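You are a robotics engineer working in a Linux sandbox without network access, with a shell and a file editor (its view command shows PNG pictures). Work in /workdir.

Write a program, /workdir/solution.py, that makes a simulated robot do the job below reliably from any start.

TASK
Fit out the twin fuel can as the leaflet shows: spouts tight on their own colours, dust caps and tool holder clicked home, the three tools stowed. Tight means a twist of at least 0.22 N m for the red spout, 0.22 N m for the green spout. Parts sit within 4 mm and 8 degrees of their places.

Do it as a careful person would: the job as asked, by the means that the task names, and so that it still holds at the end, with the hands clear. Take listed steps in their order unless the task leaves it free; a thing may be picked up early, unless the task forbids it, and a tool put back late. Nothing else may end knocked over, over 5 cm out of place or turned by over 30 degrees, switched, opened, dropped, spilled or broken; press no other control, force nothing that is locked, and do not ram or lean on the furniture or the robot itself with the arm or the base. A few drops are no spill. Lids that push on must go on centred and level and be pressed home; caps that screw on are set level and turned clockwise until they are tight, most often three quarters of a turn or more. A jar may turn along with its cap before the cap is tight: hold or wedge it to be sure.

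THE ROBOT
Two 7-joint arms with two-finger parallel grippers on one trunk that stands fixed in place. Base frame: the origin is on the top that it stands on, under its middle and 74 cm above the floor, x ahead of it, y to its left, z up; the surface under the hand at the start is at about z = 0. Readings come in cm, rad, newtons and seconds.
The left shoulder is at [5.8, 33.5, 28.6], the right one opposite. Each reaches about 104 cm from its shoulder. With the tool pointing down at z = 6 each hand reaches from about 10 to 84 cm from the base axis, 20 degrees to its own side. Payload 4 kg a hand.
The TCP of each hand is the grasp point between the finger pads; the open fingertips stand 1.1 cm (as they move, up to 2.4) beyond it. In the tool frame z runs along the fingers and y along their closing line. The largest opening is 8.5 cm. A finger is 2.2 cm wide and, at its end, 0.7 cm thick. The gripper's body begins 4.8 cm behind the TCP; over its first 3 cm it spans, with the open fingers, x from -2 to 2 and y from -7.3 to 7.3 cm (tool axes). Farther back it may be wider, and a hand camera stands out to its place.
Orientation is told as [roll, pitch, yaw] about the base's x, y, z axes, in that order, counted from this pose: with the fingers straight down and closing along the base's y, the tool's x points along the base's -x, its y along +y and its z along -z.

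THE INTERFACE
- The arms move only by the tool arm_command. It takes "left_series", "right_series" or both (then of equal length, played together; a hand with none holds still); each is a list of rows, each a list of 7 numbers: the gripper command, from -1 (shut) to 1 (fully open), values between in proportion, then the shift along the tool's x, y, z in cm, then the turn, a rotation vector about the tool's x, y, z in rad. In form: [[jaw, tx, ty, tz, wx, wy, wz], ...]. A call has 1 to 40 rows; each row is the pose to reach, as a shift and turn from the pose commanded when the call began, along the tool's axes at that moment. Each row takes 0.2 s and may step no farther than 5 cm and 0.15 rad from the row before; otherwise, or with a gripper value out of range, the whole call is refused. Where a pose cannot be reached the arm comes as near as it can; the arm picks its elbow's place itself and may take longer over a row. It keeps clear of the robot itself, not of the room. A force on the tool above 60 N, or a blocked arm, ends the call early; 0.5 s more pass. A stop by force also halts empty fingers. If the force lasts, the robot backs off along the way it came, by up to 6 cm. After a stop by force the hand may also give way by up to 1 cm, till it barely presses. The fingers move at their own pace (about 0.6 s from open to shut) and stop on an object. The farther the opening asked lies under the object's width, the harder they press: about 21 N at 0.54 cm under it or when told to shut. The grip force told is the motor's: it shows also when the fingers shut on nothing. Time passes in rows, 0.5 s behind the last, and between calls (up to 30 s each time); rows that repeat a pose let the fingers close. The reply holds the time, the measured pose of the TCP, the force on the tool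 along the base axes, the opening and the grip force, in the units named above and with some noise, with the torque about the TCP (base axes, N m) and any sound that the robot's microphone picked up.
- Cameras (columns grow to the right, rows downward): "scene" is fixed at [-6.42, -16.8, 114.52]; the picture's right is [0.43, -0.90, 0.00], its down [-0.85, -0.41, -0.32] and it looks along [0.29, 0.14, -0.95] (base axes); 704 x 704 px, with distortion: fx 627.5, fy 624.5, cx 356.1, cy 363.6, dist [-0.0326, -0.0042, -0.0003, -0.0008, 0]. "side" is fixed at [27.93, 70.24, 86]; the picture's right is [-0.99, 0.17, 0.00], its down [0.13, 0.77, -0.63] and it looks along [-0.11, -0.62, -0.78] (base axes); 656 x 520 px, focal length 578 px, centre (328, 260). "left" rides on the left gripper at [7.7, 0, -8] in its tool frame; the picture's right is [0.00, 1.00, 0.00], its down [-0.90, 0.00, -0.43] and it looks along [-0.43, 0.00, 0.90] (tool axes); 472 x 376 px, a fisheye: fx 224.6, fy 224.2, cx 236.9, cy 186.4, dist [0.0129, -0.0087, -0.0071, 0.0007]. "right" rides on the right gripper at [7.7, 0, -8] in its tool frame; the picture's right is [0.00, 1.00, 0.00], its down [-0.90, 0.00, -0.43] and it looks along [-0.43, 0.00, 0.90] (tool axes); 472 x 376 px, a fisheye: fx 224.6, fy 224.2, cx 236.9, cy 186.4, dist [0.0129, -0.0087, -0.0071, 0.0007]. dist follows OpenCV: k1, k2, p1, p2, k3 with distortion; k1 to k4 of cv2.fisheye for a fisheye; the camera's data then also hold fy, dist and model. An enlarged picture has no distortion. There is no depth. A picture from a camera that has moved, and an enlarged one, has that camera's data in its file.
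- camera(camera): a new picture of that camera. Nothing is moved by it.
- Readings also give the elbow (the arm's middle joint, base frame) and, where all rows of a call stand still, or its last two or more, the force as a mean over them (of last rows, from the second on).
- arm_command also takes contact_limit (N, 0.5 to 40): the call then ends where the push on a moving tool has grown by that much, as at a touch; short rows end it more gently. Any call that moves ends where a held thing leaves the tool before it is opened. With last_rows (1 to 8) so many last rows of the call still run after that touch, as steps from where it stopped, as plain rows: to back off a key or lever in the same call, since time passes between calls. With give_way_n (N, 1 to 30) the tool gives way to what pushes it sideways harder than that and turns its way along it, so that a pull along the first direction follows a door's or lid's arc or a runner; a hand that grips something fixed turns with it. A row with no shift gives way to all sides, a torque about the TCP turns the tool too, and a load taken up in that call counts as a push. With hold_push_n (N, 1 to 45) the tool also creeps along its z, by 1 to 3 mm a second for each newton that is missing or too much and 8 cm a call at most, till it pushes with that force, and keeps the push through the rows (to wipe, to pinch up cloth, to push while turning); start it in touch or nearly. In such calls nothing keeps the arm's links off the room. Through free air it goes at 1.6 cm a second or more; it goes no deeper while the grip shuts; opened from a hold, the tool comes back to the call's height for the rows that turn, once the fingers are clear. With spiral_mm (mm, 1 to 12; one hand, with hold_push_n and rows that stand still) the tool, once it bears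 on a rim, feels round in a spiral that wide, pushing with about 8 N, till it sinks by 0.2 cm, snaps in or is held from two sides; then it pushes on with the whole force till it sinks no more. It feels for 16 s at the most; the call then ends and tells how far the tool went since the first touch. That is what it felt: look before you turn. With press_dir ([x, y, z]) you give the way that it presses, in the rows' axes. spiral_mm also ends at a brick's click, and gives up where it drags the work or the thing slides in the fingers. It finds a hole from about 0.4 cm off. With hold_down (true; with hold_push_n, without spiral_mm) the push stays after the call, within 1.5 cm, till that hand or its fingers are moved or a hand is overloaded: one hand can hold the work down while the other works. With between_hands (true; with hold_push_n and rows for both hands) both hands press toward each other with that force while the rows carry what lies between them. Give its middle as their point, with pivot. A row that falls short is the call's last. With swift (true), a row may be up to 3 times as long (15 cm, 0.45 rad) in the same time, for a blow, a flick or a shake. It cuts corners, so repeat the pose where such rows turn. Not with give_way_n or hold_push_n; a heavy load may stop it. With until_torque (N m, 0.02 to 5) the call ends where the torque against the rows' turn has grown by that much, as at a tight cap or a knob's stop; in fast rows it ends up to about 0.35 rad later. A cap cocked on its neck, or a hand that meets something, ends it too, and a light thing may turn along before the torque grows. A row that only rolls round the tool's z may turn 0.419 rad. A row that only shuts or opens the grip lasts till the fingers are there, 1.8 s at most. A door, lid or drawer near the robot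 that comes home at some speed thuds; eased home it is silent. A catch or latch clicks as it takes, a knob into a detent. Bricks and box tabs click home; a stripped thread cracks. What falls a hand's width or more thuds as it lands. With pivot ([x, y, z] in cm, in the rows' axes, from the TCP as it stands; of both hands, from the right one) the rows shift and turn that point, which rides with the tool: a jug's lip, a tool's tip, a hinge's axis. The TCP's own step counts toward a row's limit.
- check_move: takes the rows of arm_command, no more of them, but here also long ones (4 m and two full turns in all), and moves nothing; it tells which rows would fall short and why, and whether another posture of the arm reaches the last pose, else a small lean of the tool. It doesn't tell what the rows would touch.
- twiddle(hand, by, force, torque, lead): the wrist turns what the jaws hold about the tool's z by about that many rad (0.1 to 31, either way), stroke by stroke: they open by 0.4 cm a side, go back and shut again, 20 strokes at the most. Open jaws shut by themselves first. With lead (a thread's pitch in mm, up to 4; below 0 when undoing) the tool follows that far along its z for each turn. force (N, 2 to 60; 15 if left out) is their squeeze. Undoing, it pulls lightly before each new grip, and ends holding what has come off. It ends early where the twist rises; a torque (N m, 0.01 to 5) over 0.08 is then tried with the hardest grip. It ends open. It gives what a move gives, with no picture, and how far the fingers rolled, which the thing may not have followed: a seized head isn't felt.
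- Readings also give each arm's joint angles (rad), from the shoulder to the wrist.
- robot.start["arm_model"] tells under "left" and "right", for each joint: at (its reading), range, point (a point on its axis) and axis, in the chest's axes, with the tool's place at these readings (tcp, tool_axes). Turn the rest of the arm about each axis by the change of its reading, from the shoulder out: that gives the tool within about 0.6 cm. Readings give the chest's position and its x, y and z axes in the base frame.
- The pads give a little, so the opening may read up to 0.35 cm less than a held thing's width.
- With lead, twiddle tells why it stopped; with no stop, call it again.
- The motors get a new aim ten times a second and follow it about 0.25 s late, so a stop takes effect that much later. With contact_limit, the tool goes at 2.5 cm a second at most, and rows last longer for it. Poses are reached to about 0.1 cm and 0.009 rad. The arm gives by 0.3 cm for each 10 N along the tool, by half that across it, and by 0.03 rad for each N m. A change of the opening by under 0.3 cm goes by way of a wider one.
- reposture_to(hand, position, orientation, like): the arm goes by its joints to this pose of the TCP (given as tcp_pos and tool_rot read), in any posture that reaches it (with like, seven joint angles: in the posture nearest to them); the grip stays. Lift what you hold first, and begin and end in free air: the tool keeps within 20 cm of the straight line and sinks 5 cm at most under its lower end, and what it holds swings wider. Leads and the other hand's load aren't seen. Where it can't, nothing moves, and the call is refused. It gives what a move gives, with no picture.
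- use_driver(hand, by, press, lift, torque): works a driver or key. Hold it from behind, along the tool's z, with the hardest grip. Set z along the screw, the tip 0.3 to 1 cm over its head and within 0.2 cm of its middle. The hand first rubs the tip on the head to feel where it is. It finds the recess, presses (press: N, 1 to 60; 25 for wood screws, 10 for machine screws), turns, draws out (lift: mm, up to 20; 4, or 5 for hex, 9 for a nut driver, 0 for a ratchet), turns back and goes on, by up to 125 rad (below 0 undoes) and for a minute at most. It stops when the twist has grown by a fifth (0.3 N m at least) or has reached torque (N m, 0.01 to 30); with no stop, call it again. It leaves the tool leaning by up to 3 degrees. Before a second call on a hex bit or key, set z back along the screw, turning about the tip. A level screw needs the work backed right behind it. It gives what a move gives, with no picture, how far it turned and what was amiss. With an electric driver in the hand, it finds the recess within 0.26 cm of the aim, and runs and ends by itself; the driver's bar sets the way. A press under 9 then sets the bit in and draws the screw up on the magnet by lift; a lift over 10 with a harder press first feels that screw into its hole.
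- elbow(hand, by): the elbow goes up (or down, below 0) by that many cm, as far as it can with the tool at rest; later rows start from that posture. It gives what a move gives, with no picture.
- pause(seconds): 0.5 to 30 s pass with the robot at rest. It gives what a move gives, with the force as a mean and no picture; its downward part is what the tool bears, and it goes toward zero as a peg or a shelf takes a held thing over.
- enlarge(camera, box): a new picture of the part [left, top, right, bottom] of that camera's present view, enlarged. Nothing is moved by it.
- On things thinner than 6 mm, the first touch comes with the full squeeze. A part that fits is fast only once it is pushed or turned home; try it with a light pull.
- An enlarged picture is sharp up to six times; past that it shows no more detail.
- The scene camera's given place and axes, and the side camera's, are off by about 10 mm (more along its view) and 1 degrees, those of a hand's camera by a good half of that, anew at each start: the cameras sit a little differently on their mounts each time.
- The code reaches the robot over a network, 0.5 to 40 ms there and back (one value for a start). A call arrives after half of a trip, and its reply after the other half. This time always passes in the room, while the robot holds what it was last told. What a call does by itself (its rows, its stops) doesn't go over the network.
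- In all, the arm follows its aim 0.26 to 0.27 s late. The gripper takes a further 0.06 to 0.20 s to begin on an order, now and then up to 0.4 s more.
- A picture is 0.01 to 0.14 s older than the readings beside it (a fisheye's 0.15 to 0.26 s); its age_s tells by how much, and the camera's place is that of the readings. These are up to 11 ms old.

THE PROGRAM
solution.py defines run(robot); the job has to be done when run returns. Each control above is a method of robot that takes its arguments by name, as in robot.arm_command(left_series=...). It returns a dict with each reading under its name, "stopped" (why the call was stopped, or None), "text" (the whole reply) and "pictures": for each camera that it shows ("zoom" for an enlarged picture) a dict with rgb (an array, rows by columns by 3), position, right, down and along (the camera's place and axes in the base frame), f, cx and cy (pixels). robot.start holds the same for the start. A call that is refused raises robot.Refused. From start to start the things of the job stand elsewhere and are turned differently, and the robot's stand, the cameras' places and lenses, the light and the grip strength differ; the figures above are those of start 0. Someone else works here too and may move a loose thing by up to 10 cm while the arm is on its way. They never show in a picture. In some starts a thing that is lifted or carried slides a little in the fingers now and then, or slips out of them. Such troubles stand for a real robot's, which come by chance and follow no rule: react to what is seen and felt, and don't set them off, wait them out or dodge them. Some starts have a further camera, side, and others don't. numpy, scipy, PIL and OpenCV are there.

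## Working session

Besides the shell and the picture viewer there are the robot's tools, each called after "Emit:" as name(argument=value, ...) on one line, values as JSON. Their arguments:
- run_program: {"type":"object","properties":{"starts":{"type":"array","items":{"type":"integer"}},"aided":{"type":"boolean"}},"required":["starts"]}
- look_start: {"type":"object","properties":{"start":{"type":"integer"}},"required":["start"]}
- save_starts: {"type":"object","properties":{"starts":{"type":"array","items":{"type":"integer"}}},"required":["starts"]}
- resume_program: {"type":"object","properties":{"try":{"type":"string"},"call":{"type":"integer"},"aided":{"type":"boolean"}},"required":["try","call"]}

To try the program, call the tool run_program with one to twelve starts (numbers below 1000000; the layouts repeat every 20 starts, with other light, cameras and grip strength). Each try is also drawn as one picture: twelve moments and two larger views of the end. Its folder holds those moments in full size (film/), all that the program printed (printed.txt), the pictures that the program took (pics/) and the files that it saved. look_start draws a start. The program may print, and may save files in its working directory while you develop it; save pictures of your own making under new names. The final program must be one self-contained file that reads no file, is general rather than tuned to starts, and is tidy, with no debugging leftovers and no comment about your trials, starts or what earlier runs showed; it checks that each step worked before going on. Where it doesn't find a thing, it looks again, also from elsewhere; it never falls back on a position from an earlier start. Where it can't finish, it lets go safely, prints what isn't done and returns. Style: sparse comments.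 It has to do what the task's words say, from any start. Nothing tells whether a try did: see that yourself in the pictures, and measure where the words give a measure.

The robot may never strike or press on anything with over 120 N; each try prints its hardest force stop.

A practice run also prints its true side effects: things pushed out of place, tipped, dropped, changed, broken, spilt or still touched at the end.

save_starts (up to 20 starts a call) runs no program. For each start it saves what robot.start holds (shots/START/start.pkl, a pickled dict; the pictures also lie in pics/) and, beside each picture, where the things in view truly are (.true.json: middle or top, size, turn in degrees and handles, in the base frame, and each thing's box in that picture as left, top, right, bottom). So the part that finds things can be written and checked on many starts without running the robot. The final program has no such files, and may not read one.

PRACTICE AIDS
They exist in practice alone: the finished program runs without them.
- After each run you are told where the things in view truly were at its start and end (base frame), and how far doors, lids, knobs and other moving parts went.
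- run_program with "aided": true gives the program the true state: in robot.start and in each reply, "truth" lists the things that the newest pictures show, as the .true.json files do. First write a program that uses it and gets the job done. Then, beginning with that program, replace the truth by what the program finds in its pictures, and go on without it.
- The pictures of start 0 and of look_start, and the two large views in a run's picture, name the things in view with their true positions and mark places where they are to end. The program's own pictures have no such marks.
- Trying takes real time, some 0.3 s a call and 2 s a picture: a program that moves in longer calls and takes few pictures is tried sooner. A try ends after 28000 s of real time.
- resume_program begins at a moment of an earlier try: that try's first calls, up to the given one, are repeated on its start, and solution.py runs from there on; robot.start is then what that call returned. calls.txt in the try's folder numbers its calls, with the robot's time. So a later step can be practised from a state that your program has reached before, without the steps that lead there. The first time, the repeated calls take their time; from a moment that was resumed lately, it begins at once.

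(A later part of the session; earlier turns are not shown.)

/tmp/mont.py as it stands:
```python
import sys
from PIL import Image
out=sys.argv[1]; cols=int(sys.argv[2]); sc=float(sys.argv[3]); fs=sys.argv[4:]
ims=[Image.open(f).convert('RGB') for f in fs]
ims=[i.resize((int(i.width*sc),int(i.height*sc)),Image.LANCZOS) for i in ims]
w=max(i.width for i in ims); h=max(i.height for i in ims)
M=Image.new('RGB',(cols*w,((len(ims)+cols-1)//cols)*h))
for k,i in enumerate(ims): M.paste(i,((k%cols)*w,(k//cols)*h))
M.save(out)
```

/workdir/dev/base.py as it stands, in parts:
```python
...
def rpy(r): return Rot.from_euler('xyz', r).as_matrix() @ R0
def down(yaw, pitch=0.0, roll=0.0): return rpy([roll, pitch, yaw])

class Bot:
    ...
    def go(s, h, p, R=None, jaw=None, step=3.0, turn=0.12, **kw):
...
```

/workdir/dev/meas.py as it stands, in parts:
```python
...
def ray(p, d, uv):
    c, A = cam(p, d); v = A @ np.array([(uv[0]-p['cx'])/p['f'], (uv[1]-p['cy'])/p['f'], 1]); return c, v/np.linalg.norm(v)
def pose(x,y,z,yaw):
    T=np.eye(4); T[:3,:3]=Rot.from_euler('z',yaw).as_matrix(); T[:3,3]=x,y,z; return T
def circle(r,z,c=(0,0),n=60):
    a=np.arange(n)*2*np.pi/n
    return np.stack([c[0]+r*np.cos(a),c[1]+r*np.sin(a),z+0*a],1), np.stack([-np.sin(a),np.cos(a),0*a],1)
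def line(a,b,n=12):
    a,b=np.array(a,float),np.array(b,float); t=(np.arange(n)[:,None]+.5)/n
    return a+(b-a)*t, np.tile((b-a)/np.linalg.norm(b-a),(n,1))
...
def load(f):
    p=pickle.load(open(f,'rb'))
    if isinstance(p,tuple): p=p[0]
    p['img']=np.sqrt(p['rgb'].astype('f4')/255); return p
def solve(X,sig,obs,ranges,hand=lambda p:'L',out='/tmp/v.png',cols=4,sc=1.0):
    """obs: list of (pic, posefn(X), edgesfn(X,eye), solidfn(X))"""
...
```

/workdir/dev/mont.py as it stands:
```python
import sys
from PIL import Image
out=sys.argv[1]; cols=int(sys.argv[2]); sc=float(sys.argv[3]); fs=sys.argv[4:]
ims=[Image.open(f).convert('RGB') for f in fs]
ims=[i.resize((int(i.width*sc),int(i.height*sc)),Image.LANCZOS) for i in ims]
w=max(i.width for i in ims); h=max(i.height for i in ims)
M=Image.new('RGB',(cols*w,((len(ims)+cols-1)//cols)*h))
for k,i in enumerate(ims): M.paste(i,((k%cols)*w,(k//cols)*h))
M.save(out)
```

View /tmp/v.png

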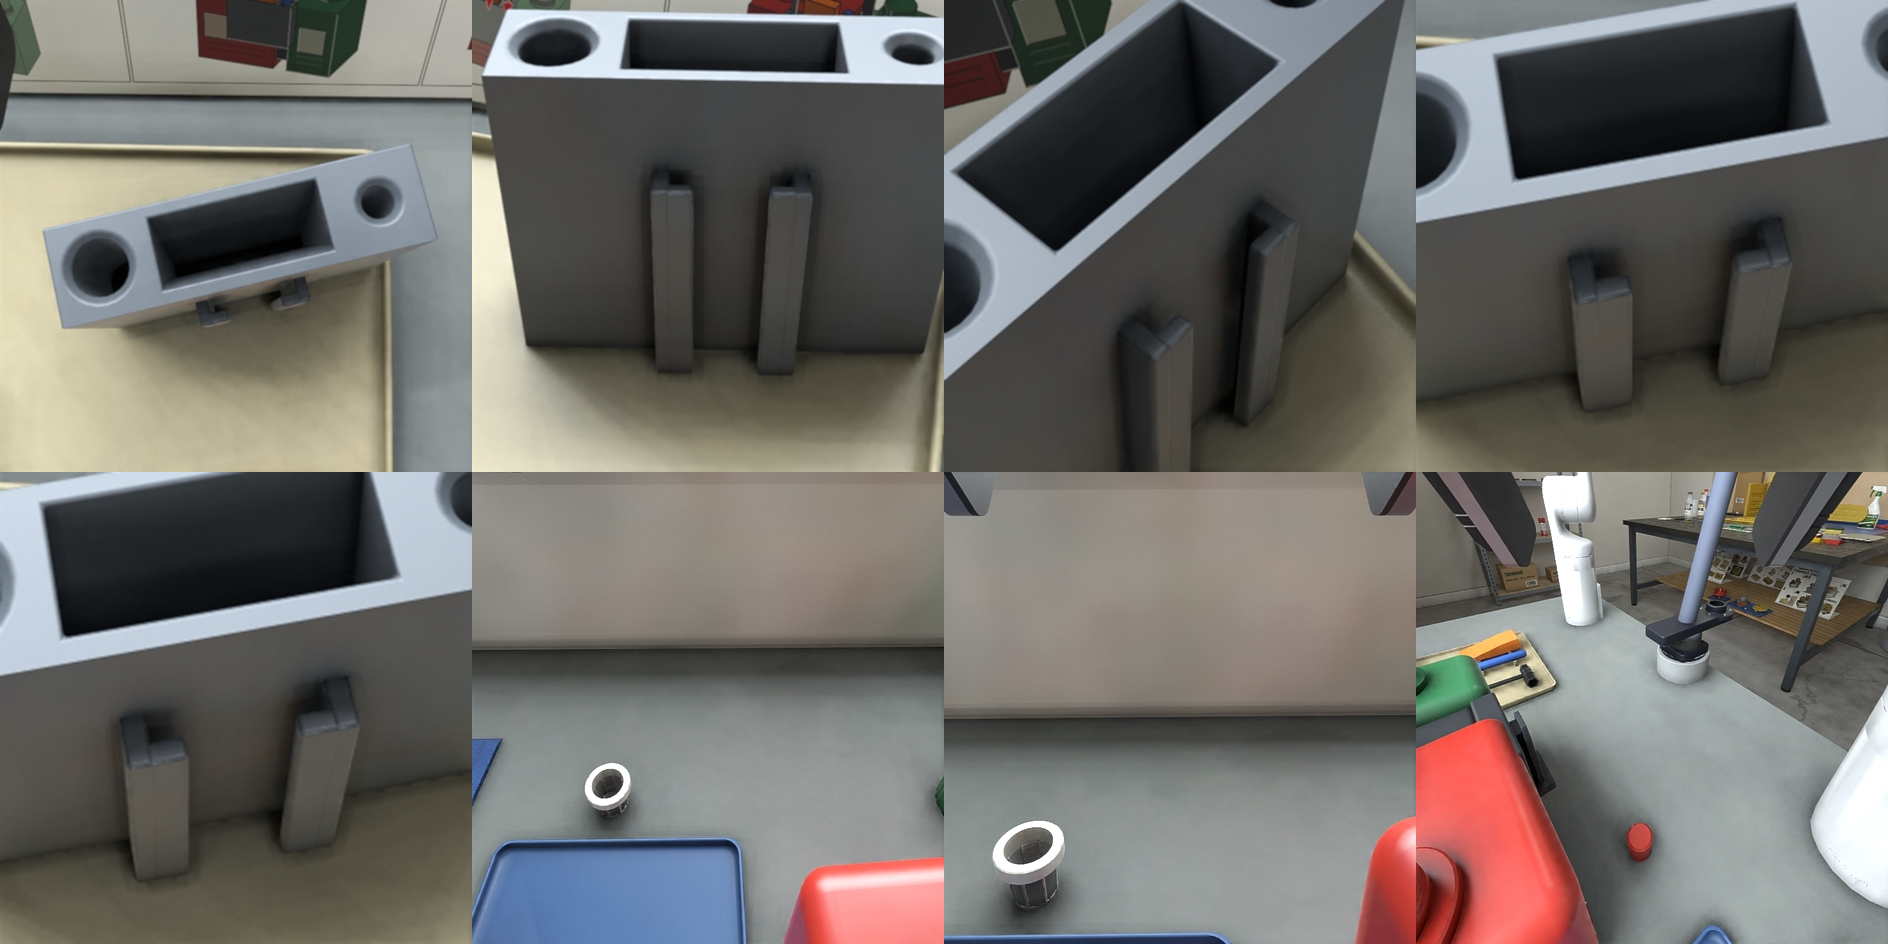

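```bash
cd /workdir; cat > /tmp/f4.py <<'E'
import sys; sys.path.insert(0,'/workdir/dev')
from meas import *
import glob
L={f.split('/')[-1][0]:load(f) for f in glob.glob('/workdir/runs/007_start17/*.pkl')}
K={f.split('/')[-1][0]:load(f) for f in glob.glob('/workdir/runs/004_start7/*.pkl')}
for k in K: K[k]['h']='R'
for k in L: L[k]['h']='L'
X={};sig={}
def par(s,**k):
    for a,b in k.items(): X[a]=b; sig[a]=s
for h in 'LR':
    par(.5,**{h+str(i):0 for i in range(3)});par(.01,**{h+str(i):0 for i in range(3,6)})
par(.05,x=45.46,y=-26.28,x2=41.13,y2=-25.9);par(.005,yaw=np.radians(104),yaw2=-np.pi/2)
par(.05,hy=1.58,sl=-2.75,sr=2.75,sy=1.2,ax=-4.55,ar=.78,ai=.6,bx=4.5,br=1.15,bi=.97)
par(.1,lo=2.0,li=1.0,lm=1.6,ly=2.5,lk=2.15,lz=6.6)
def box(P,lo,hi): return ((P>np.array(lo)+.01)&(P<np.array(hi)-.01)).all(-1)
def poly(q,n=10): return [line(q[i-1],q[i],n) for i in range(len(q))]
def he(X,e):
    y=X['hy'];E=[]
    for z in(0,9.8): E+=poly([[-6,-y,z],[6,-y,z],[6,y,z],[-6,y,z]],16)
    E+=[line([a*6,b*y,0],[a*6,b*y,9.8]) for a in(-1,1) for b in(-1,1)]
    E+=poly([[X['sl'],-X['sy'],9.8],[X['sr'],-X['sy'],9.8],[X['sr'],X['sy'],9.8],[X['sl'],X['sy'],9.8]])
    E+=[circle(X['ar'],9.8,(X['ax'],0),30),circle(X['br'],9.8,(X['bx'],0),30)]
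    for s in(-1,1):
        q=[[s*X['lo'],y],[s*X['lo'],X['ly']],[s*X['li'],X['ly']],[s*X['li'],X['lk']],[s*X['lm'],X['lk']],[s*X['lm'],y]]
        E+=[line(q[i]+[X['lz']],q[i+1]+[X['lz']],4) for i in range(5)]+[line(q[i]+[0],q[i]+[X['lz']]) for i in (1,2)]+[line(q[1]+[0],q[2]+[0],4)]
    return E
def hs(X):
    def f(P):
        A=P.copy();A[...,0]=abs(A[...,0])
        return box(P,[-6,-X['hy'],0],[6,X['hy'],9.8])|box(A,[X['lm'],0,0],[X['lo'],X['ly'],X['lz']])|box(A,[X['li'],X['lk'],0],[X['lo'],X['ly'],X['lz']])
    return f
o1=(lambda X:pose(X['x'],X['y'],.4,X['yaw']),he,hs);o2=(lambda X:pose(X['x2'],X['y2'],.4,X['yaw2']),he,hs)
obs=[(L[k],*o1) for k in 'abcde']+[(K[k],*o2) for k in 'no']
s0={k:(v if k[0] in 'LR' else 0) for k,v in sig.items()}
X=solve(X,s0,obs,[40,40,30,30,20,12],hand=lambda p:p['h'])
X=solve(X,sig,obs,[10,8,6,5,4,3,3],cols=4,sc=1,hand=lambda p:p['h'])
print({k:round(float(v),3) for k,v in X.items()})
dr=np.array([X['R'+str(i)] for i in range(6)])
def R(k,u,v):
    i='lmnopqrst'.index(k); u=(u-566*(i%3))/1.2; v=(v-566*(i//3))/1.2
    return ray(K[k],dr,(471-u,471-v))
def tri(*a):
    A=0;b=0
    for k,u,v in a:
        c,r=R(k,u,v); M=np.eye(3)-np.outer(r,r); A=A+M; b=b+M@c
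    p=np.linalg.solve(A,b); return p,[round(float(np.linalg.norm(np.cross(p-R(*x)[0],R(*x)[1]))),2) for x in a]
def on(k,u,v,ax,val):
    c,r=R(k,u,v); return c+r*(val-c[ax])/r[ax]
print('wedge tipL',tri(('r',310,1210),('s',1024,1286),('t',1228,1338)))
print('wedge tipR',tri(('r',504,1210),('s',1070,1453),('t',1249,1235)))
print('wedge headL',tri(('r',310,1632),('s',658,1298),('t',1602,1282)))
print('wedge headR',tri(('r',523,1633),('s',661,1479),('t',1578,1180)))
print('wedge knee',tri(('s',782,1466),('t',1490,1189)))
print('wedge headbot',on('s',664,1514,1,-33.7),on('t',1598,1335,1,-28.5),'tipbot',on('t',1228,1345,1,-28.5))
for n,u,v in(('tip',859,629),('tip',876,629),('blade',857,665),('blade',879,665),('neck',858,688),('neck',878,688),('sh',859,1020),('sh',878,1020),('bigL',773,1018),('bigL',773,1076),('bigR',840,1018),('small',889,1021),('small',938,1021),('small',938,1071),('rest',812,770),('rest',920,770)): print(n,on('p',u,v,2,1.5))
for n,u,v in(('c',133,1226),('c',192,1226),('c',132,1617),('c',192,1617),('c',162,1633),('rest',115,1318),('rest',208,1318),('rest',115,1535)): print(n,on('r',u,v,2,2.0))
print('wrest',on('t',1327,1365,2,.4),on('t',1518,1365,2,.4))
for k,v in(('f',648-472),('g',716-472)):
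    for u in(50,420):
        c,r=ray(L[k],np.zeros(6),(471-u,471-v)); print('wall',c+r*(0-c[2])/r[2])
E
python3 /tmp/f4.py
```

```text
rms 1.8151760913521209
rms 0.5570754496885565
{'L0': 0.24, 'L1': 0.53, 'L2': -0.138, 'L3': 0.008, 'L4': -0.001, 'L5': -0.014, 'R0': 0.027, 'R1': 0.131, 'R2': -0.595, 'R3': -0.002, 'R4': 0.008, 'R5': 0.001, 'x': 45.455, 'y': -26.303, 'x2': 41.205, 'y2': -25.9, 'yaw': 1.817, 'yaw2': -1.572, 'hy': 1.588, 'sl': -2.743, 'sr': 2.733, 'sy': 1.166, 'ax': -4.514, 'ar': 0.746, 'ai': 0.6, 'bx': 4.501, 'br': 1.13, 'bi': 0.97, 'lo': 2.016, 'li': 0.949, 'lm': 1.553, 'ly': 2.479, 'lk': 2.1, 'lz': 6.932}
wedge tipL (array([ 30.193, -28.555,   1.514]), [0.03, 0.04, 0.02])
wedge tipR (array([ 30.182, -33.672,   1.585]), [0.03, 0.02, 0.01])
wedge headL (array([ 19.381, -28.485,   3.547]), [0.01, 0.05, 0.05])
wedge headR (array([ 19.383, -33.655,   3.576]), [0.01, 0.07, 0.06])
wedge knee (array([ 22.329, -33.637,   3.286]), [0.2, 0.2])
wedge headbot [ 19.246 -33.7     1.68 ] [ 19.147 -28.5     1.559] tipbot [ 30.202 -28.5     1.298]
tip [ 35.594 -17.624   1.5  ]
tip [ 35.589 -18.236   1.5  ]
blade [ 34.294 -17.549   1.5  ]
blade [ 34.29  -18.341   1.5  ]
neck [ 33.464 -17.583   1.5  ]
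neck [ 33.46  -18.302   1.5  ]
sh [ 21.532 -17.587   1.5  ]
sh [ 21.532 -18.269   1.5  ]
bigL [ 21.601 -14.498   1.5  ]
bigL [ 19.521 -14.494   1.5  ]
bigR [ 21.603 -16.906   1.5  ]
small [ 21.497 -18.663   1.5  ]
small [ 21.498 -20.416   1.5  ]
small [ 19.711 -20.41    1.5  ]
rest [ 30.516 -15.919   1.5  ]
rest [ 30.5   -19.802   1.5  ]
c [ 29.655 -23.882   2.   ]
c [ 29.652 -25.428   2.   ]
c [ 19.427 -23.862   2.   ]
c [ 19.429 -25.431   2.   ]
c [ 19.011 -24.647   2.   ]
rest [ 27.245 -23.412   2.   ]
rest [ 27.243 -25.848   2.   ]
rest [ 21.568 -23.416   2.   ]
wrest [ 27.304 -28.527   0.4  ] [ 21.435 -28.45    0.4  ]
wall [74.905 55.861  0.   ]
wall [74.805  6.204  0.   ]
wall [75.136 50.976  0.   ]
wall [74.919 11.372  0.   ]
```

View /tmp/v.png

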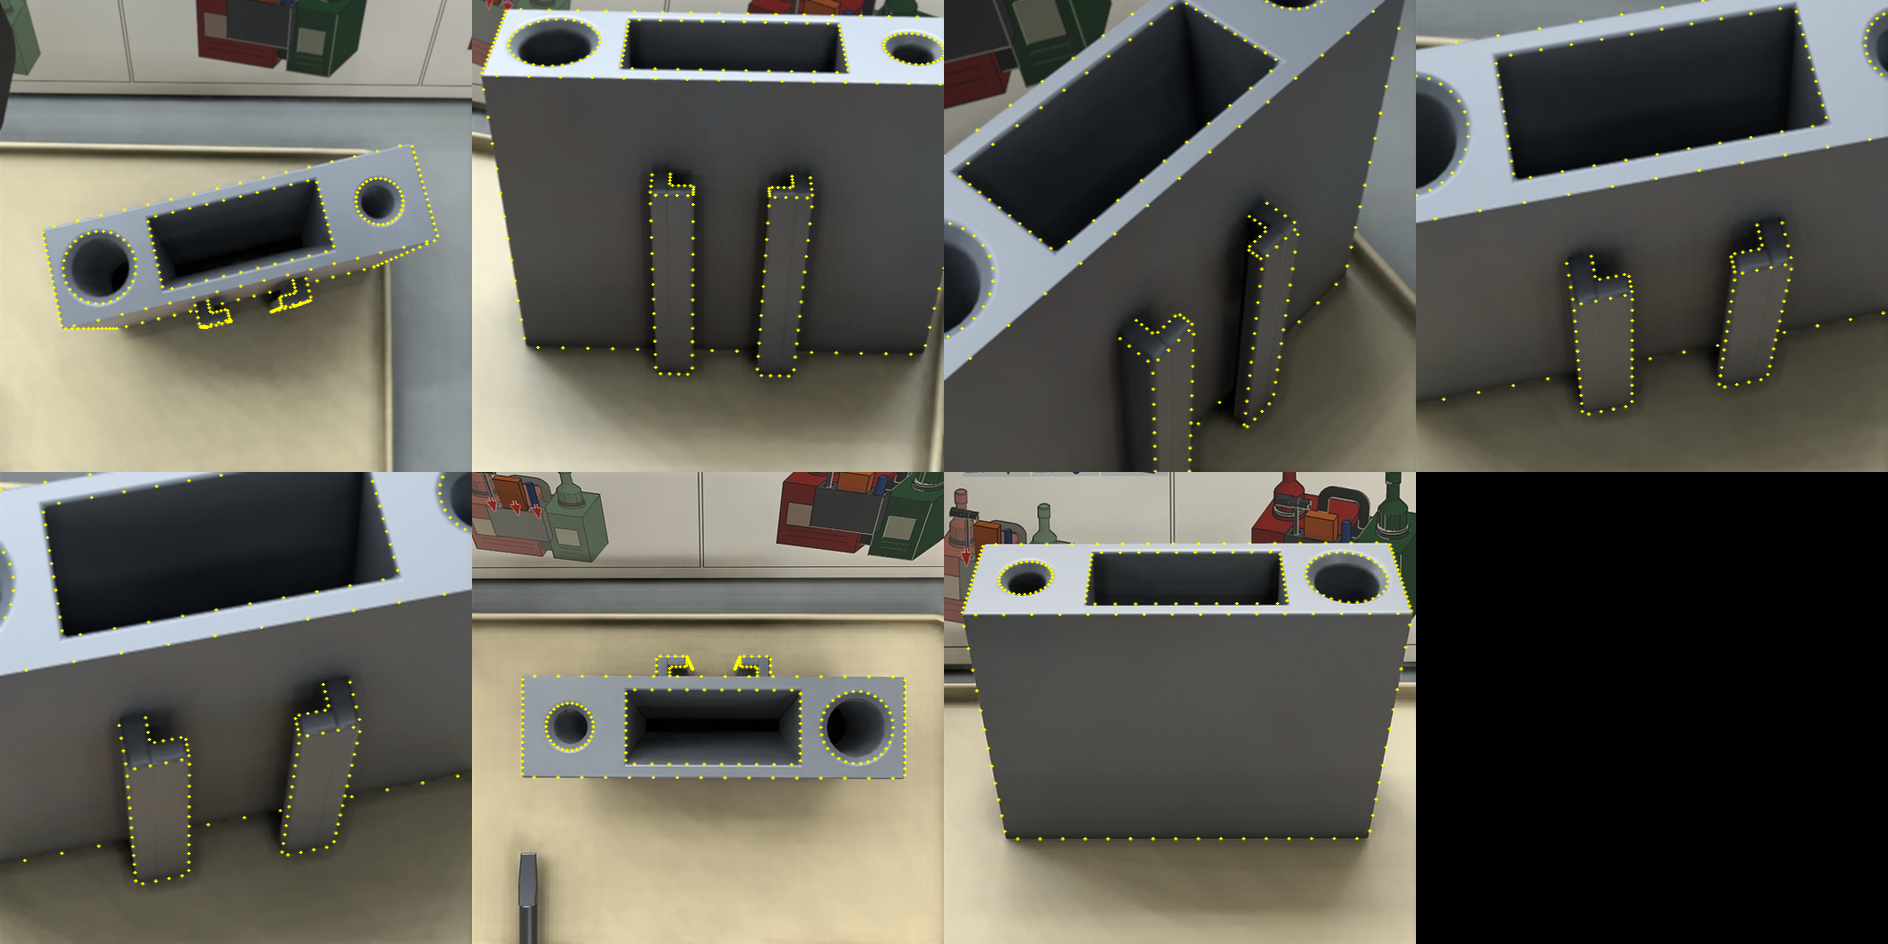

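```bash
cd /workdir; cat >> dev/base.py <<'E'
def tip(g): return np.sqrt(32.66 - (g / 2 - 0.6) ** 2) - 3.28
def J(g): return float(np.clip(g / 4.25 - 1, -1, 1))
def rep(tag, r, h):
    ex = [l for l in r['text'].split('\n') if not any(l.startswith(k) for k in ('left_','right_','chest','clock')) and 'joints allow' not in l]
    print(tag, r[h+'_tcp_pos'], r[h+'_tool_rot'], 'F', r.get(h+'_mean force', r[h+'_contact_force']), 'T', r[h+'_torque'], 'gap', r[h+'_finger_gap'], r[h+'_grasp_force'], ex)
def fine(b, h, p, R):
    for _ in range(3):
        b.go(h, p, R)
        b.last = b.r.pause(seconds=0.5)
        q, Q = b.pose(h)
        if np.linalg.norm(q - p) < 0.025 and np.linalg.norm(Rot.from_matrix(Q.T @ R).as_rotvec()) < 0.003: break
def cmd(b, h, rows, **kw):
    b.last = b.r.arm_command(**{h + '_series': [[float(x) for x in r] for r in rows]}, **kw); return b.last
def grip(b, h, j):
    b.jaw[h] = j; return cmd(b, h, [[j, 0, 0, 0, 0, 0, 0]])
def snap(b, h, name, box=(160, 170, 312, 322)):
    z = b.r.enlarge(camera=h, box=list(box))['pictures']['zoom']; cv2.imwrite(name + '.png', z['rgb'][::-1, ::-1, ::-1])
def pick(b, h, xy, ztip, w, R, hi=34):
    q, _ = b.pose(h); b.go(h, [q[0], q[1], max(q[2], hi)]); b.go(h, [*xy, hi], R, jaw=J(w + 1.6))
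    fine(b, h, [*xy, ztip + tip(w) + 1.5], R); fine(b, h, [*xy, ztip + tip(w)], R)
    rep('grip', grip(b, h, -1), h)
    rep('lift', b.go(h, [*xy, hi], R), h)
E
cat dev/base.py > solution.py; cat >> solution.py <<'E'
def run(robot):
    b = Bot(robot); h = 'left'; R = down(0); N = [51.89, 13.64]
    b.go('right', [35, -35, 36])
    pick(b, h, [20.43, 28.43], 1.25, 5.2, R, 28); snap(b, h, 'a')
    b.go(h, [*N, 28], R); fine(b, h, [*N, 19.6 + tip(5.2)], R); snap(b, h, 'b')
    rep('down', b.go(h, [*N, 16.5 + tip(5.2)], R, step=0.3, contact_limit=4), h)
    rep('open', grip(b, h, J(6.4)), h); snap(b, h, 'c')
    pick(b, h, [50.2, 26.88], 2.8, 3.8, R, 28); snap(b, h, 'd')
    b.go(h, [*N, 28], R); fine(b, h, [*N, 19.6 + 2.8 + tip(3.8)], R); snap(b, h, 'e')
    rep('down', b.go(h, [*N, 18.8 + tip(3.8)], R, step=0.3, contact_limit=4), h)
    rep('open', grip(b, h, J(5)), h); snap(b, h, 'f')
    pick(b, h, [49.18, 35.68], 5.3, 2.5, R, 31); snap(b, h, 'g', (150, 130, 322, 302))
    b.go(h, [*N, 31], R); fine(b, h, [*N, 20.4 + 5.3 + tip(2.5)], R); snap(b, h, 'h', (150, 110, 322, 282))
    rep('down', b.go(h, [*N, 17 + 5.3 + tip(2.5)], R, step=0.3, contact_limit=4), h)
    snap(b, h, 'i', (150, 110, 322, 282))
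    for k in range(6):
        rep('turn', cmd(b, h, [[-1, 0, 0, 0, 0, 0, 0.13 * i] for i in range(1, 7)], hold_push_n=5, until_torque=0.3), h)
    snap(b, h, 'j', (150, 110, 322, 282))
E
```

```text
(no output)
```

Emit:
run_program(starts=[7])

```text
start 7: the program ran to its end; ended at 105 s after 91 calls; force stops 6, the hardest at 106 N; side effects: can spout red is still touched; picture: runs/008_start7/film.png
truly, at the start (base frame, cm): twin fuel can middle [50.9, 4.4, 10.8], turned -90.0 degrees; sealing ring middle [19.7, 36.8, 1.5], turned -85.0 degrees; neck strainer middle [36.0, 40.1, 2.2], turned -166.0 degrees; sealing ring middle [20.4, 28.4, 1.5], turned -85.0 degrees; neck strainer middle [50.2, 26.9, 1.8], turned -19.0 degrees; pocket wedge middle [24.7, -31.1, 2.0], turned -90.0 degrees; timber crayon middle [24.4, -24.7, 2.0], turned -90.0 degrees; black plug spanner middle [27.5, -17.4, 1.5], turned -90.0 degrees; red spout middle [49.1, 35.7, 5.0], turned 24.0 degrees; red dust cap middle [33.7, 0.9, 1.1], turned -88.0 degrees; green spout middle [24.6, 0.2, 5.0], turned 146.0 degrees; green dust cap middle [13.2, 14.6, 1.1], turned 110.0 degrees; tool holder middle [41.6, -25.9, 5.3], turned -90.0 degrees; blue fittings tray middle [28.9, 33.3, 0.6], turned -85.0 degrees; beige tool tray middle [31.6, -24.5, 0.8], turned -90.0 degrees; fuel can leaflet middle [57.4, -32.1, 13.3], turned -90.0 degrees
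truly, at the end (base frame, cm): twin fuel can middle [54.8, 14.3, 10.8], turned -75.0 degrees; sealing ring middle [19.7, 36.8, 1.5], turned -85.0 degrees; neck strainer middle [36.0, 40.1, 2.2], turned -166.0 degrees; sealing ring middle [20.4, 28.4, 1.5], turned -85.0 degrees; neck strainer middle [68.1, 26.9, 1.6], turned -166.0 degrees; pocket wedge middle [24.7, -31.1, 2.0], turned -90.0 degrees; timber crayon middle [24.4, -24.7, 2.0], turned -90.0 degrees; black plug spanner middle [27.5, -17.4, 1.5], turned -90.0 degrees; red spout middle [52.4, 11.6, 21.7], turned -35.0 degrees; red dust cap middle [33.7, 0.9, 1.1], turned -88.0 degrees; green spout middle [24.6, 0.2, 5.0], turned 146.0 degrees; green dust cap middle [13.2, 14.6, 1.1], turned 110.0 degrees; tool holder middle [41.6, -25.9, 5.3], turned -90.0 degrees; fuel can leaflet middle [57.4, -32.1, 13.3], turned -90.0 degrees; beige tool tray middle [31.6, -24.5, 0.8], turned -90.0 degrees; blue fittings tray middle [28.9, 33.3, 0.6], turned -85.0 degrees
far: 6, the hardest at 106 N', 'stopped in row 3 (left hand): the held thing left the tool; the commanded pose is now the measured one']
down [51.89, 13.72, 21.11] [0.005, -0.005, 0.002] F [-0.4, 0.5, -0.1] T [0.0, 0.01, -0.01] gap 0.0 26.2 ['stops so far: 6, the hardest at 106 N']
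open [51.88, 13.61, 21.15] [0.004, -0.005, 0.002] F [0.11, 0.13, -0.19] T [0.02, 0.01, 0.02] gap 5.06 0.1 ['stops so far: 6, the hardest at 106 N']
grip [49.17, 35.46, 7.64] [0.005, 0.008, 0.0] F [0.21, 0.0, 2.58] T [-0.13, -0.04, 0.01] gap 2.42 42.8 ['stops so far: 6, the hardest at 106 N']
lift [49.05, 35.73, 30.96] [0.009, 0.0, 0.0] F [0.2, 0.9, 0.2] T [-0.01, 0.0, 0.01] gap 2.42 42.9 ['stops so far: 6, the hardest at 106 N']
down [51.96, 13.64, 24.66] [0.005, 0.002, 0.0] F [-1.3, 0.5, 0.4] T [0.02, -0.08, 0.05] gap 2.49 42.1 ['stops so far: 6, the hardest at 106 N']
turn [51.89, 13.58, 23.87] [-0.002, 0.0, -0.786] F [-1.3, 0.2, 2.1] T [-0.11, 0.03, -0.13] gap 2.44 43.0 ['stops so far: 6, the hardest at 106 N']
turn [51.87, 13.65, 23.09] [0.002, -0.001, -1.276] F [-1.0, 0.3, 0.9] T [-0.01, 0.03, 0.05] gap 2.44 42.5 ['left hand out of reach, approached as far as the arm can: row 4 (row 4: joint 6, 7 at its end (1 is at the shoulder); short by 0.0 cm and 0.017 rad)', 'stops so far: 6, the hardest at 106 N']
turn [51.68, 13.61, 22.97] [0.002, 0.0, -1.278] F [0.4, -0.3, -0.4] T [0.02, -0.01, 0.0] gap 2.44 42.7 ['left hand out of reach, approached as far as the arm can: row 1 (row 1: joint 6, 7 at its end (1 is at the shoulder); short by 0.0 cm and 0.122 rad)', 'stops so far: 6, the hardest at 106 N']
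turn [51.68, 13.61, 22.98] [0.002, 0.0, -1.278] F [-0.2, -0.5, -0.1] T [0.02, -0.01, -0.01] gap 2.44 42.8 ['left hand out of reach, approached as far as the arm can: row 1 (row 1: joint 6, 7 at its end (1 is at the shoulder); short by 0.0 cm and 0.122 rad)', 'stops so far: 6, the hardest at 106 N']
turn [51.67, 13.6, 22.99] [0.002, 0.0, -1.278] F [0.2, -0.2, -0.4] T [-0.01, 0.03, -0.01] gap 2.44 42.5 ['left hand out of reach, approached as far as the arm can: row 1 (row 1: joint 6, 7 at its end (1 is at the shoulder); short by 0.0 cm and 0.122 rad)', 'stops so far: 6, the hardest at 106 N']
turn [51.68, 13.61, 22.98] [0.002, 0.0, -1.278] F [0.9, -0.3, -1.0] T [0.04, -0.01, 0.02] gap 2.44 42.5 ['left hand out of reach, approached as far as the arm can: row 1 (row 1: joint 6, 7 at its end (1 is at the shoulder); short by 0.0 cm and 0.122 rad)', 'stops so far: 6, the hardest at 106 N']
```

```bash
cd /workdir; d=$(ls -d runs/* | tail -1); python3 dev/mont.py /tmp/v.png 5 0.7 $d/[a-k].png; tail -1 $d/calls.txt
```

```text
91 104.8 s enlarge
```

View /tmp/v.png

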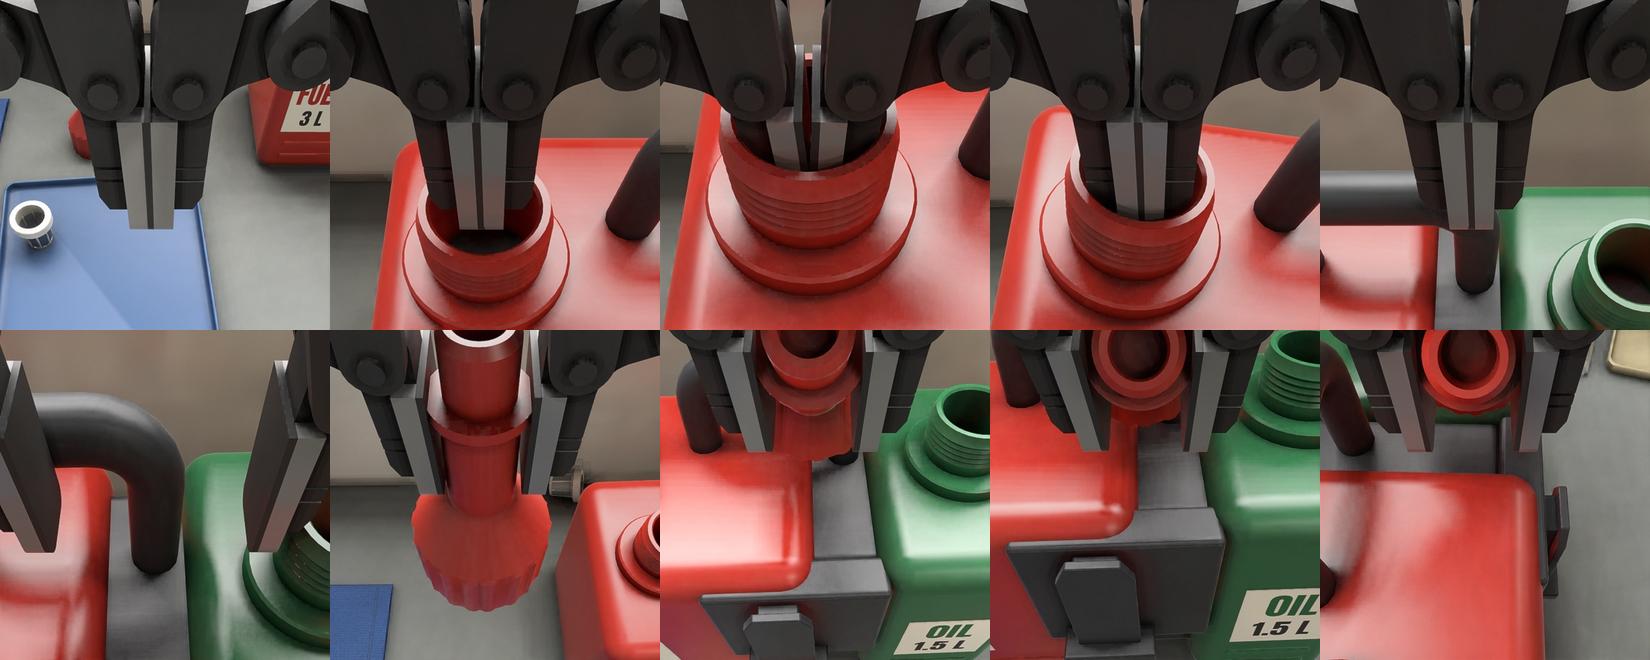

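```bash
cd /workdir; d=$(ls -d runs/* | tail -1); head -12 $d/printed.txt | cut -c1-400; head -24 $d/calls.txt | tr '\n' ';'
```

```text
grip [20.49, 28.52, 16.4] [0.0, 0.0, 0.0] F [0.03, 0.03, -0.01] T [-0.04, 0.03, 0.01] gap 0.01 31.2 []
lift [20.34, 28.43, 27.95] [-0.002, -0.003, 0.0] F [0.6, 0.1, -0.1] T [0.02, 0.03, -0.03] gap 0.01 31.0 []
down [51.85, 13.58, 18.56] [0.003, 0.007, 0.002] F [-0.1, 0.2, -0.2] T [-0.01, 0.01, 0.03] gap 0.01 30.9 []
open [51.86, 13.66, 18.56] [-0.002, 0.007, -0.002] F [0.03, 0.02, -1.07] T [-0.08, 0.26, 0.09] gap 0.24 0.1 []
stopped stopped in row 5 (left hand): the force on the tool passed its limit at 104 N (the readings are from after the stop); the commanded pose is now the measured one
stopped stopped in row 3 (left hand): the force on the tool passed its limit at 78 N (the readings are from after the stop); the commanded pose is now the measured one
stopped stopped in row 3 (left hand): the force on the tool passed its limit at 106 N (the readings are from after the stop); the commanded pose is now the measured one
stopped stopped in row 3 (left hand): the force on the tool passed its limit at 87 N (the readings are from after the stop); the commanded pose is now the measured one
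stopped stopped in row 3 (left hand): the force on the tool passed its limit at 67 N (the readings are from after the stop); the commanded pose is now the measured one
stopped stopped in row 3 (left hand): the force on the tool passed its limit at 69 N (the readings are from after the stop); the commanded pose is now the measured one
grip [52.69, 26.84, 22.12] [0.063, -0.032, 0.0] F [-0.73, -0.8, 3.9] T [0.27, 0.15, 0.03] gap 0.0 32.9 ['stops so far: 6, the hardest at 106 N']
stopped stopped in row 3 (left hand): the held thing left the tool; the commanded pose is now the measured one
1 3.0 s arm_command;2 3.8 s arm_command;3 6.3 s arm_command;4 8.4 s arm_command;5 9.4 s pause;6 10.2 s arm_command;7 11.2 s pause;8 12.0 s arm_command;9 13.0 s pause;10 13.8 s arm_command;11 14.8 s pause;12 15.5 s arm_command;13 16.6 s pause;14 17.3 s arm_command;15 18.4 s pause;16 19.7 s arm_command;17 21.1 s arm_command;18 21.1 s enlarge;19 24.1 s arm_command;20 25.2 s arm_command;21 26.3 s pause;22 27.0 s arm_command;23 28.1 s pause;24 28.8 s arm_command;
```

```bash
cd /workdir; cat > dev/ik.py <<'E'
UPPER, FORE, WRIST = 42.08, 31.43, 30.95
def rz(a):
    c, s, o = np.cos(a), np.sin(a), np.zeros_like(a)
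    return np.stack([c, -s, o, s, c, o, o, o, o + 1], -1).reshape(np.shape(a) + (3, 3))
def ry(a):
    c, s, o = np.cos(a), np.sin(a), np.zeros_like(a)
    return np.stack([c, o, s, o, o + 1, o, -s, o, c], -1).reshape(np.shape(a) + (3, 3))
def ik(p, R, side, sw):
    S = np.array([6, 33 * side, 28.57]); W0 = p - WRIST * R[:, 2] - S; W = W0
    for _ in range(4):
        d = np.linalg.norm(W); u = W / d; v = np.array([0, 0, 1]) - u * u[2]; v /= np.linalg.norm(v); w = np.cross(u, v)
        q4 = np.arccos((d * d - UPPER**2 - FORE**2) / (2 * UPPER * FORE)); al = np.arctan2(FORE * np.sin(q4), UPPER + FORE * np.cos(q4))
        e1 = np.cos(al) * u + np.sin(al) * (np.cos(sw) * v + np.sin(sw) * w); e2 = (W - UPPER * e1) / FORE
        t1, q2 = np.arctan2(e1[1], e1[0]), np.arccos(e1[2]); R2 = rz(t1) @ ry(q2); f = R2.T @ e2; t3 = np.arctan2(f[1], f[0])
        R4 = R2 @ rz(t3) @ ry(q4); W = W0 - side * (1.18 * R2[:, 1] - 1.3 * R4[:, 1])
    M = R4.T @ R @ np.diag([-1, -1, 1]); t5 = np.arctan2(M[1, 2], M[0, 2]); q6 = np.arccos(M[2, 2]); t7 = np.arctan2(M[2, 1], -M[2, 0])
    return np.array([-side * t1, q2, side * t3, q4, side * t5, q6, side * t7])
E
cat dev/base.py dev/ik.py > solution.py; cat >> solution.py <<'E'
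def run(robot):
    b = Bot(robot); h = 'left'
    def show(tag, p=None, R=None):
        r = b.last; q, Q = b.pose(h)
        print(tag, r['clock'], (q - p).round(2), Rot.from_matrix(Q @ R.T).as_rotvec().round(3), r[h + '_joint angles'], r['stopped'] or '')
    b.go('right', [35, -35, 36])
    for p, e, sw in (([35, 20, 35], [0, 0, 1.0], 0.0), ([45, 5, 35], [0, 0, 3.0], 0.3), ([25, 30, 30], [0, 0.4, 0], -0.3), ([40, 25, 30], [0, 0, -1.2], -0.3)):
        p = np.array(p, float); R = rpy(e); q = ik(p, R, 1, sw); print('like', q.round(3))
        try:
            b.last = robot.reposture_to(hand=h, position=p.tolist(), orientation=e, like=q.tolist())
        except robot.Refused as x: print(x); continue
        print([l for l in b.last['text'].split('\n') if not any(l.startswith(k) for k in ('left_','right_','chest','clock'))])
        show('rep', p, R)
        b.last = robot.pause(seconds=1); show('pause', p, R)
        cmd(b, h, [[1, 0, 0, 0, 0, 0, 0]]); show('zero', p, R)
        b.go(h, p, R); show('corr', p, R)
        b.go(h, p, R); show('corr', p, R)
        b.last = robot.pause(seconds=1); show('pause', p, R)
        p[2] -= 3
        b.go(h, p, R, step=0.4); show('down', p, R)
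        b.go(h, p, R); show('corr', p, R)
        p[2] -= 3
        b.go(h, p, R, step=0.2, contact_limit=5); show('down', p, R)
        b.last = robot.pause(seconds=1); show('pause', p, R)
E
```

```text
(no output)
```

Emit:
run_program(starts=[7])

```text
start 7: the program ran to its end; ended at 92 s after 41 calls; force stops 0; side effects: none; picture: runs/009_start7/film.png
truly, at the start (base frame, cm): twin fuel can middle [50.9, 4.4, 10.8], turned -90.0 degrees; sealing ring middle [19.7, 36.8, 1.5], turned -85.0 degrees; neck strainer middle [36.0, 40.1, 2.2], turned -166.0 degrees; sealing ring middle [20.4, 28.4, 1.5], turned -85.0 degrees; neck strainer middle [50.2, 26.9, 1.8], turned -19.0 degrees; pocket wedge middle [24.7, -31.1, 2.0], turned -90.0 degrees; timber crayon middle [24.4, -24.7, 2.0], turned -90.0 degrees; black plug spanner middle [27.5, -17.4, 1.5], turned -90.0 degrees; red spout middle [49.1, 35.7, 5.0], turned 24.0 degrees; red dust cap middle [33.7, 0.9, 1.1], turned -88.0 degrees; green spout middle [24.6, 0.2, 5.0], turned 146.0 degrees; green dust cap middle [13.2, 14.6, 1.1], turned 110.0 degrees; tool holder middle [41.6, -25.9, 5.3], turned -90.0 degrees; blue fittings tray middle [28.9, 33.3, 0.6], turned -85.0 degrees; beige tool tray middle [31.6, -24.5, 0.8], turned -90.0 degrees; fuel can leaflet middle [57.4, -32.1, 13.3], turned -90.0 degrees
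truly, at the end (base frame, cm): twin fuel can middle [50.9, 4.4, 10.8], turned -90.0 degrees; sealing ring middle [19.7, 36.8, 1.5], turned -85.0 degrees; neck strainer middle [36.0, 40.1, 2.2], turned -166.0 degrees; sealing ring middle [20.4, 28.4, 1.5], turned -85.0 degrees; neck strainer middle [50.2, 26.9, 1.8], turned -19.0 degrees; pocket wedge middle [24.7, -31.1, 2.0], turned -90.0 degrees; timber crayon middle [24.4, -24.7, 2.0], turned -90.0 degrees; black plug spanner middle [27.5, -17.4, 1.5], turned -90.0 degrees; red spout middle [49.1, 35.7, 5.0], turned 24.0 degrees; red dust cap middle [33.7, 0.9, 1.1], turned -88.0 degrees; green spout middle [24.6, 0.2, 5.0], turned 146.0 degrees; green dust cap middle [13.2, 14.6, 1.1], turned 110.0 degrees; tool holder middle [41.6, -25.9, 5.3], turned -90.0 degrees; blue fittings tray middle [28.9, 33.3, 0.6], turned -85.0 degrees; fuel can leaflet middle [57.4, -32.1, 13.3], turned -90.0 degrees; beige tool tray middle [31.6, -24.5, 0.8], turned -90.0 degrees
] [-0.002  0.001  0.   ] [0.941, 0.431, 0.517, 1.307, -0.211, 1.457, -0.298] 
down 38.2 [ 0.1  -0.03 -0.07] [-0.001 -0.007  0.002] [0.944, 0.443, 0.506, 1.388, -0.211, 1.358, -0.293] 
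pause 39.8 [ 0.09 -0.03 -0.03] [-0.001 -0.007  0.   ] [0.944, 0.443, 0.508, 1.388, -0.211, 1.358, -0.295] 
like [-1.014  0.228 -1.301  1.887  0.096  1.578  2.801]
[]
rep 49.4 [-0.03 -0.04 -0.04] [-0.003 -0.002  0.   ] [-1.028, 0.227, -1.312, 1.89, 0.094, 1.574, 2.805] 
pause 50.9 [-0.03 -0.04 -0.04] [-0.003 -0.002  0.   ] [-1.028, 0.229, -1.312, 1.89, 0.096, 1.574, 2.805] 
zero 51.7 [-0.03 -0.04 -0.04] [-0.003 -0.002  0.   ] [-1.028, 0.227, -1.312, 1.89, 0.096, 1.574, 2.805] 
corr 52.4 [ 0.06  0.07 -0.04] [-0.003 -0.002  0.   ] [-1.025, 0.232, -1.309, 1.888, 0.098, 1.574, 2.803] 
corr 53.2 [ 0.02 -0.03  0.06] [ 0.006  0.007 -0.001] [-0.998, 0.239, -1.3, 1.883, 0.105, 1.587, 2.782] 
pause 54.7 [ 0.03 -0.02  0.06] [ 0.006  0.007 -0.001] [-1.0, 0.239, -1.302, 1.883, 0.103, 1.587, 2.782] 
down 56.9 [-0.07 -0.03  0.  ] [-0.004  0.002 -0.   ] [-0.956, 0.286, -1.272, 1.958, 0.133, 1.482, 2.745] 
corr 57.6 [-0.02 -0.03  0.  ] [ 0.003 -0.005  0.001] [-0.956, 0.279, -1.274, 1.96, 0.134, 1.48, 2.744] 
down 61.4 [0.07 0.03 0.05] [ 0.002 -0.004  0.001] [-0.888, 0.34, -1.23, 2.021, 0.178, 1.388, 2.69] 
pause 63.0 [0.06 0.03 0.07] [ 0.002 -0.004  0.001] [-0.89, 0.339, -1.23, 2.021, 0.178, 1.388, 2.69] 
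like [-0.639  0.254 -1.073  1.733  0.232  1.292 -2.427]
[]
rep 78.3 [0.03 0.   0.  ] [-0.004  0.001 -0.003] [-0.592, 0.23, -0.993, 1.735, 0.197, 1.285, -2.384] 
pause 79.8 [0.03 0.01 0.  ] [-0.004  0.001 -0.003] [-0.592, 0.23, -0.993, 1.735, 0.197, 1.285, -2.384] 
zero 80.6 [0.03 0.01 0.  ] [-0.004  0.001 -0.003] [-0.592, 0.23, -0.993, 1.735, 0.197, 1.285, -2.384] 
corr 81.3 [0.04 0.02 0.  ] [ 0.005 -0.     0.006] [-0.579, 0.23, -0.988, 1.733, 0.206, 1.288, -2.403] 
corr 82.1 [-0.09  0.01  0.  ] [-0.004  0.    -0.003] [-0.593, 0.227, -0.991, 1.737, 0.194, 1.283, -2.382] 
pause 83.6 [-0.08  0.01  0.  ] [-0.004  0.    -0.003] [-0.593, 0.227, -0.991, 1.737, 0.194, 1.283, -2.382] 
down 85.8 [ 0.01 -0.05  0.03] [ 0.005 -0.    -0.002] [-0.546, 0.262, -0.963, 1.803, 0.236, 1.199, -2.428] 
corr 86.5 [0.03 0.05 0.01] [-0.004  0.    -0.003] [-0.559, 0.26, -0.965, 1.806, 0.225, 1.194, -2.412] 
down 90.3 [-0.03 -0.03 -0.03] [-0.003  0.001  0.006] [-0.515, 0.297, -0.93, 1.874, 0.264, 1.101, -2.464] 
pause 91.8 [-0.02 -0.03 -0.01] [-0.003  0.001  0.006] [-0.515, 0.297, -0.93, 1.873, 0.264, 1.101, -2.464]
```

```bash
cd /workdir; d=$(ls -d runs/* | tail -1); head -24 $d/printed.txt
```

```text
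like [ 0.418  0.017 -0.     1.704  0.     1.421  1.724]
[]
rep 6.1 [ 0.01  0.01 -0.03] [ 0.001 -0.002 -0.   ] [0.302, 0.019, -0.12, 1.703, 0.005, 1.419, 1.719] 
pause 7.6 [ 0.02  0.02 -0.02] [ 0.001 -0.002 -0.   ] [0.3, 0.019, -0.12, 1.702, 0.003, 1.419, 1.721] 
zero 8.4 [ 0.02  0.02 -0.02] [ 0.001 -0.002 -0.   ] [0.3, 0.019, -0.12, 1.702, 0.003, 1.419, 1.721] 
corr 9.2 [ 0.02  0.02 -0.01] [ 0.001 -0.002 -0.   ] [0.3, 0.019, -0.12, 1.702, 0.003, 1.419, 1.721] 
corr 9.9 [-0.11 -0.08  0.08] [ 0.002  0.007 -0.   ] [0.302, 0.023, -0.12, 1.695, 0.002, 1.429, 1.719] 
pause 11.4 [-0.09 -0.09  0.08] [ 0.002  0.005 -0.   ] [0.302, 0.023, -0.12, 1.695, 0.002, 1.429, 1.719] 
down 13.6 [ 0.01  0.06 -0.09] [-0.007 -0.002  0.   ] [0.295, 0.031, -0.119, 1.791, -0.002, 1.316, 1.73] 
corr 14.4 [0.05 0.04 0.04] [ 0.001 -0.003 -0.   ] [0.298, 0.033, -0.122, 1.784, 0.007, 1.323, 1.719] 
down 18.1 [-0.02 -0.01 -0.03] [ 0.002  0.007 -0.   ] [0.298, 0.061, -0.126, 1.857, 0.007, 1.23, 1.716] 
pause 19.7 [-0.02  0.   -0.01] [ 0.001  0.005 -0.   ] [0.298, 0.061, -0.126, 1.857, 0.007, 1.23, 1.716] 
like [ 0.972  0.432  0.586  1.222 -0.233  1.554 -0.284]
[]
rep 26.2 [ 0.    0.   -0.06] [0.    0.001 0.002] [0.937, 0.426, 0.527, 1.22, -0.211, 1.548, -0.304] 
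pause 27.8 [ 0.    0.   -0.05] [ 0.     0.001 -0.   ] [0.937, 0.426, 0.527, 1.222, -0.209, 1.548, -0.304] 
zero 28.5 [ 0.    0.   -0.05] [ 0.     0.001 -0.   ] [0.937, 0.426, 0.527, 1.222, -0.209, 1.548, -0.304] 
corr 29.3 [ 0.03 -0.01  0.06] [ 0.     0.001 -0.   ] [0.937, 0.426, 0.527, 1.218, -0.209, 1.552, -0.304] 
corr 30.0 [ 0.02 -0.01 -0.03] [-0.002  0.     0.   ] [0.937, 0.426, 0.527, 1.222, -0.209, 1.548, -0.304] 
pause 31.6 [ 0.01 -0.01 -0.04] [ 0.     0.001 -0.   ] [0.937, 0.426, 0.527, 1.222, -0.209, 1.548, -0.304] 
down 33.7 [-0.04  0.02  0.02] [ 0.     0.001 -0.   ] [0.941, 0.431, 0.517, 1.307, -0.211, 1.459, -0.298] 
corr 34.5 [-0.02  0.03  0.06] [-0.002  0.001  0.   ] [0.941, 0.431, 0.517, 1.307, -0.211, 1.457, -0.298] 
down 38.2 [ 0.1  -0.03 -0.07] [-0.001 -0.007  0.002] [0.944, 0.443, 0.506, 1.388, -0.211, 1.358, -0.293] 
pause 39.8 [ 0.09 -0.03 -0.03] [-0.001 -0.007  0.   ] [0.944, 0.443, 0.508, 1.388, -0.211, 1.358, -0.295] 
```

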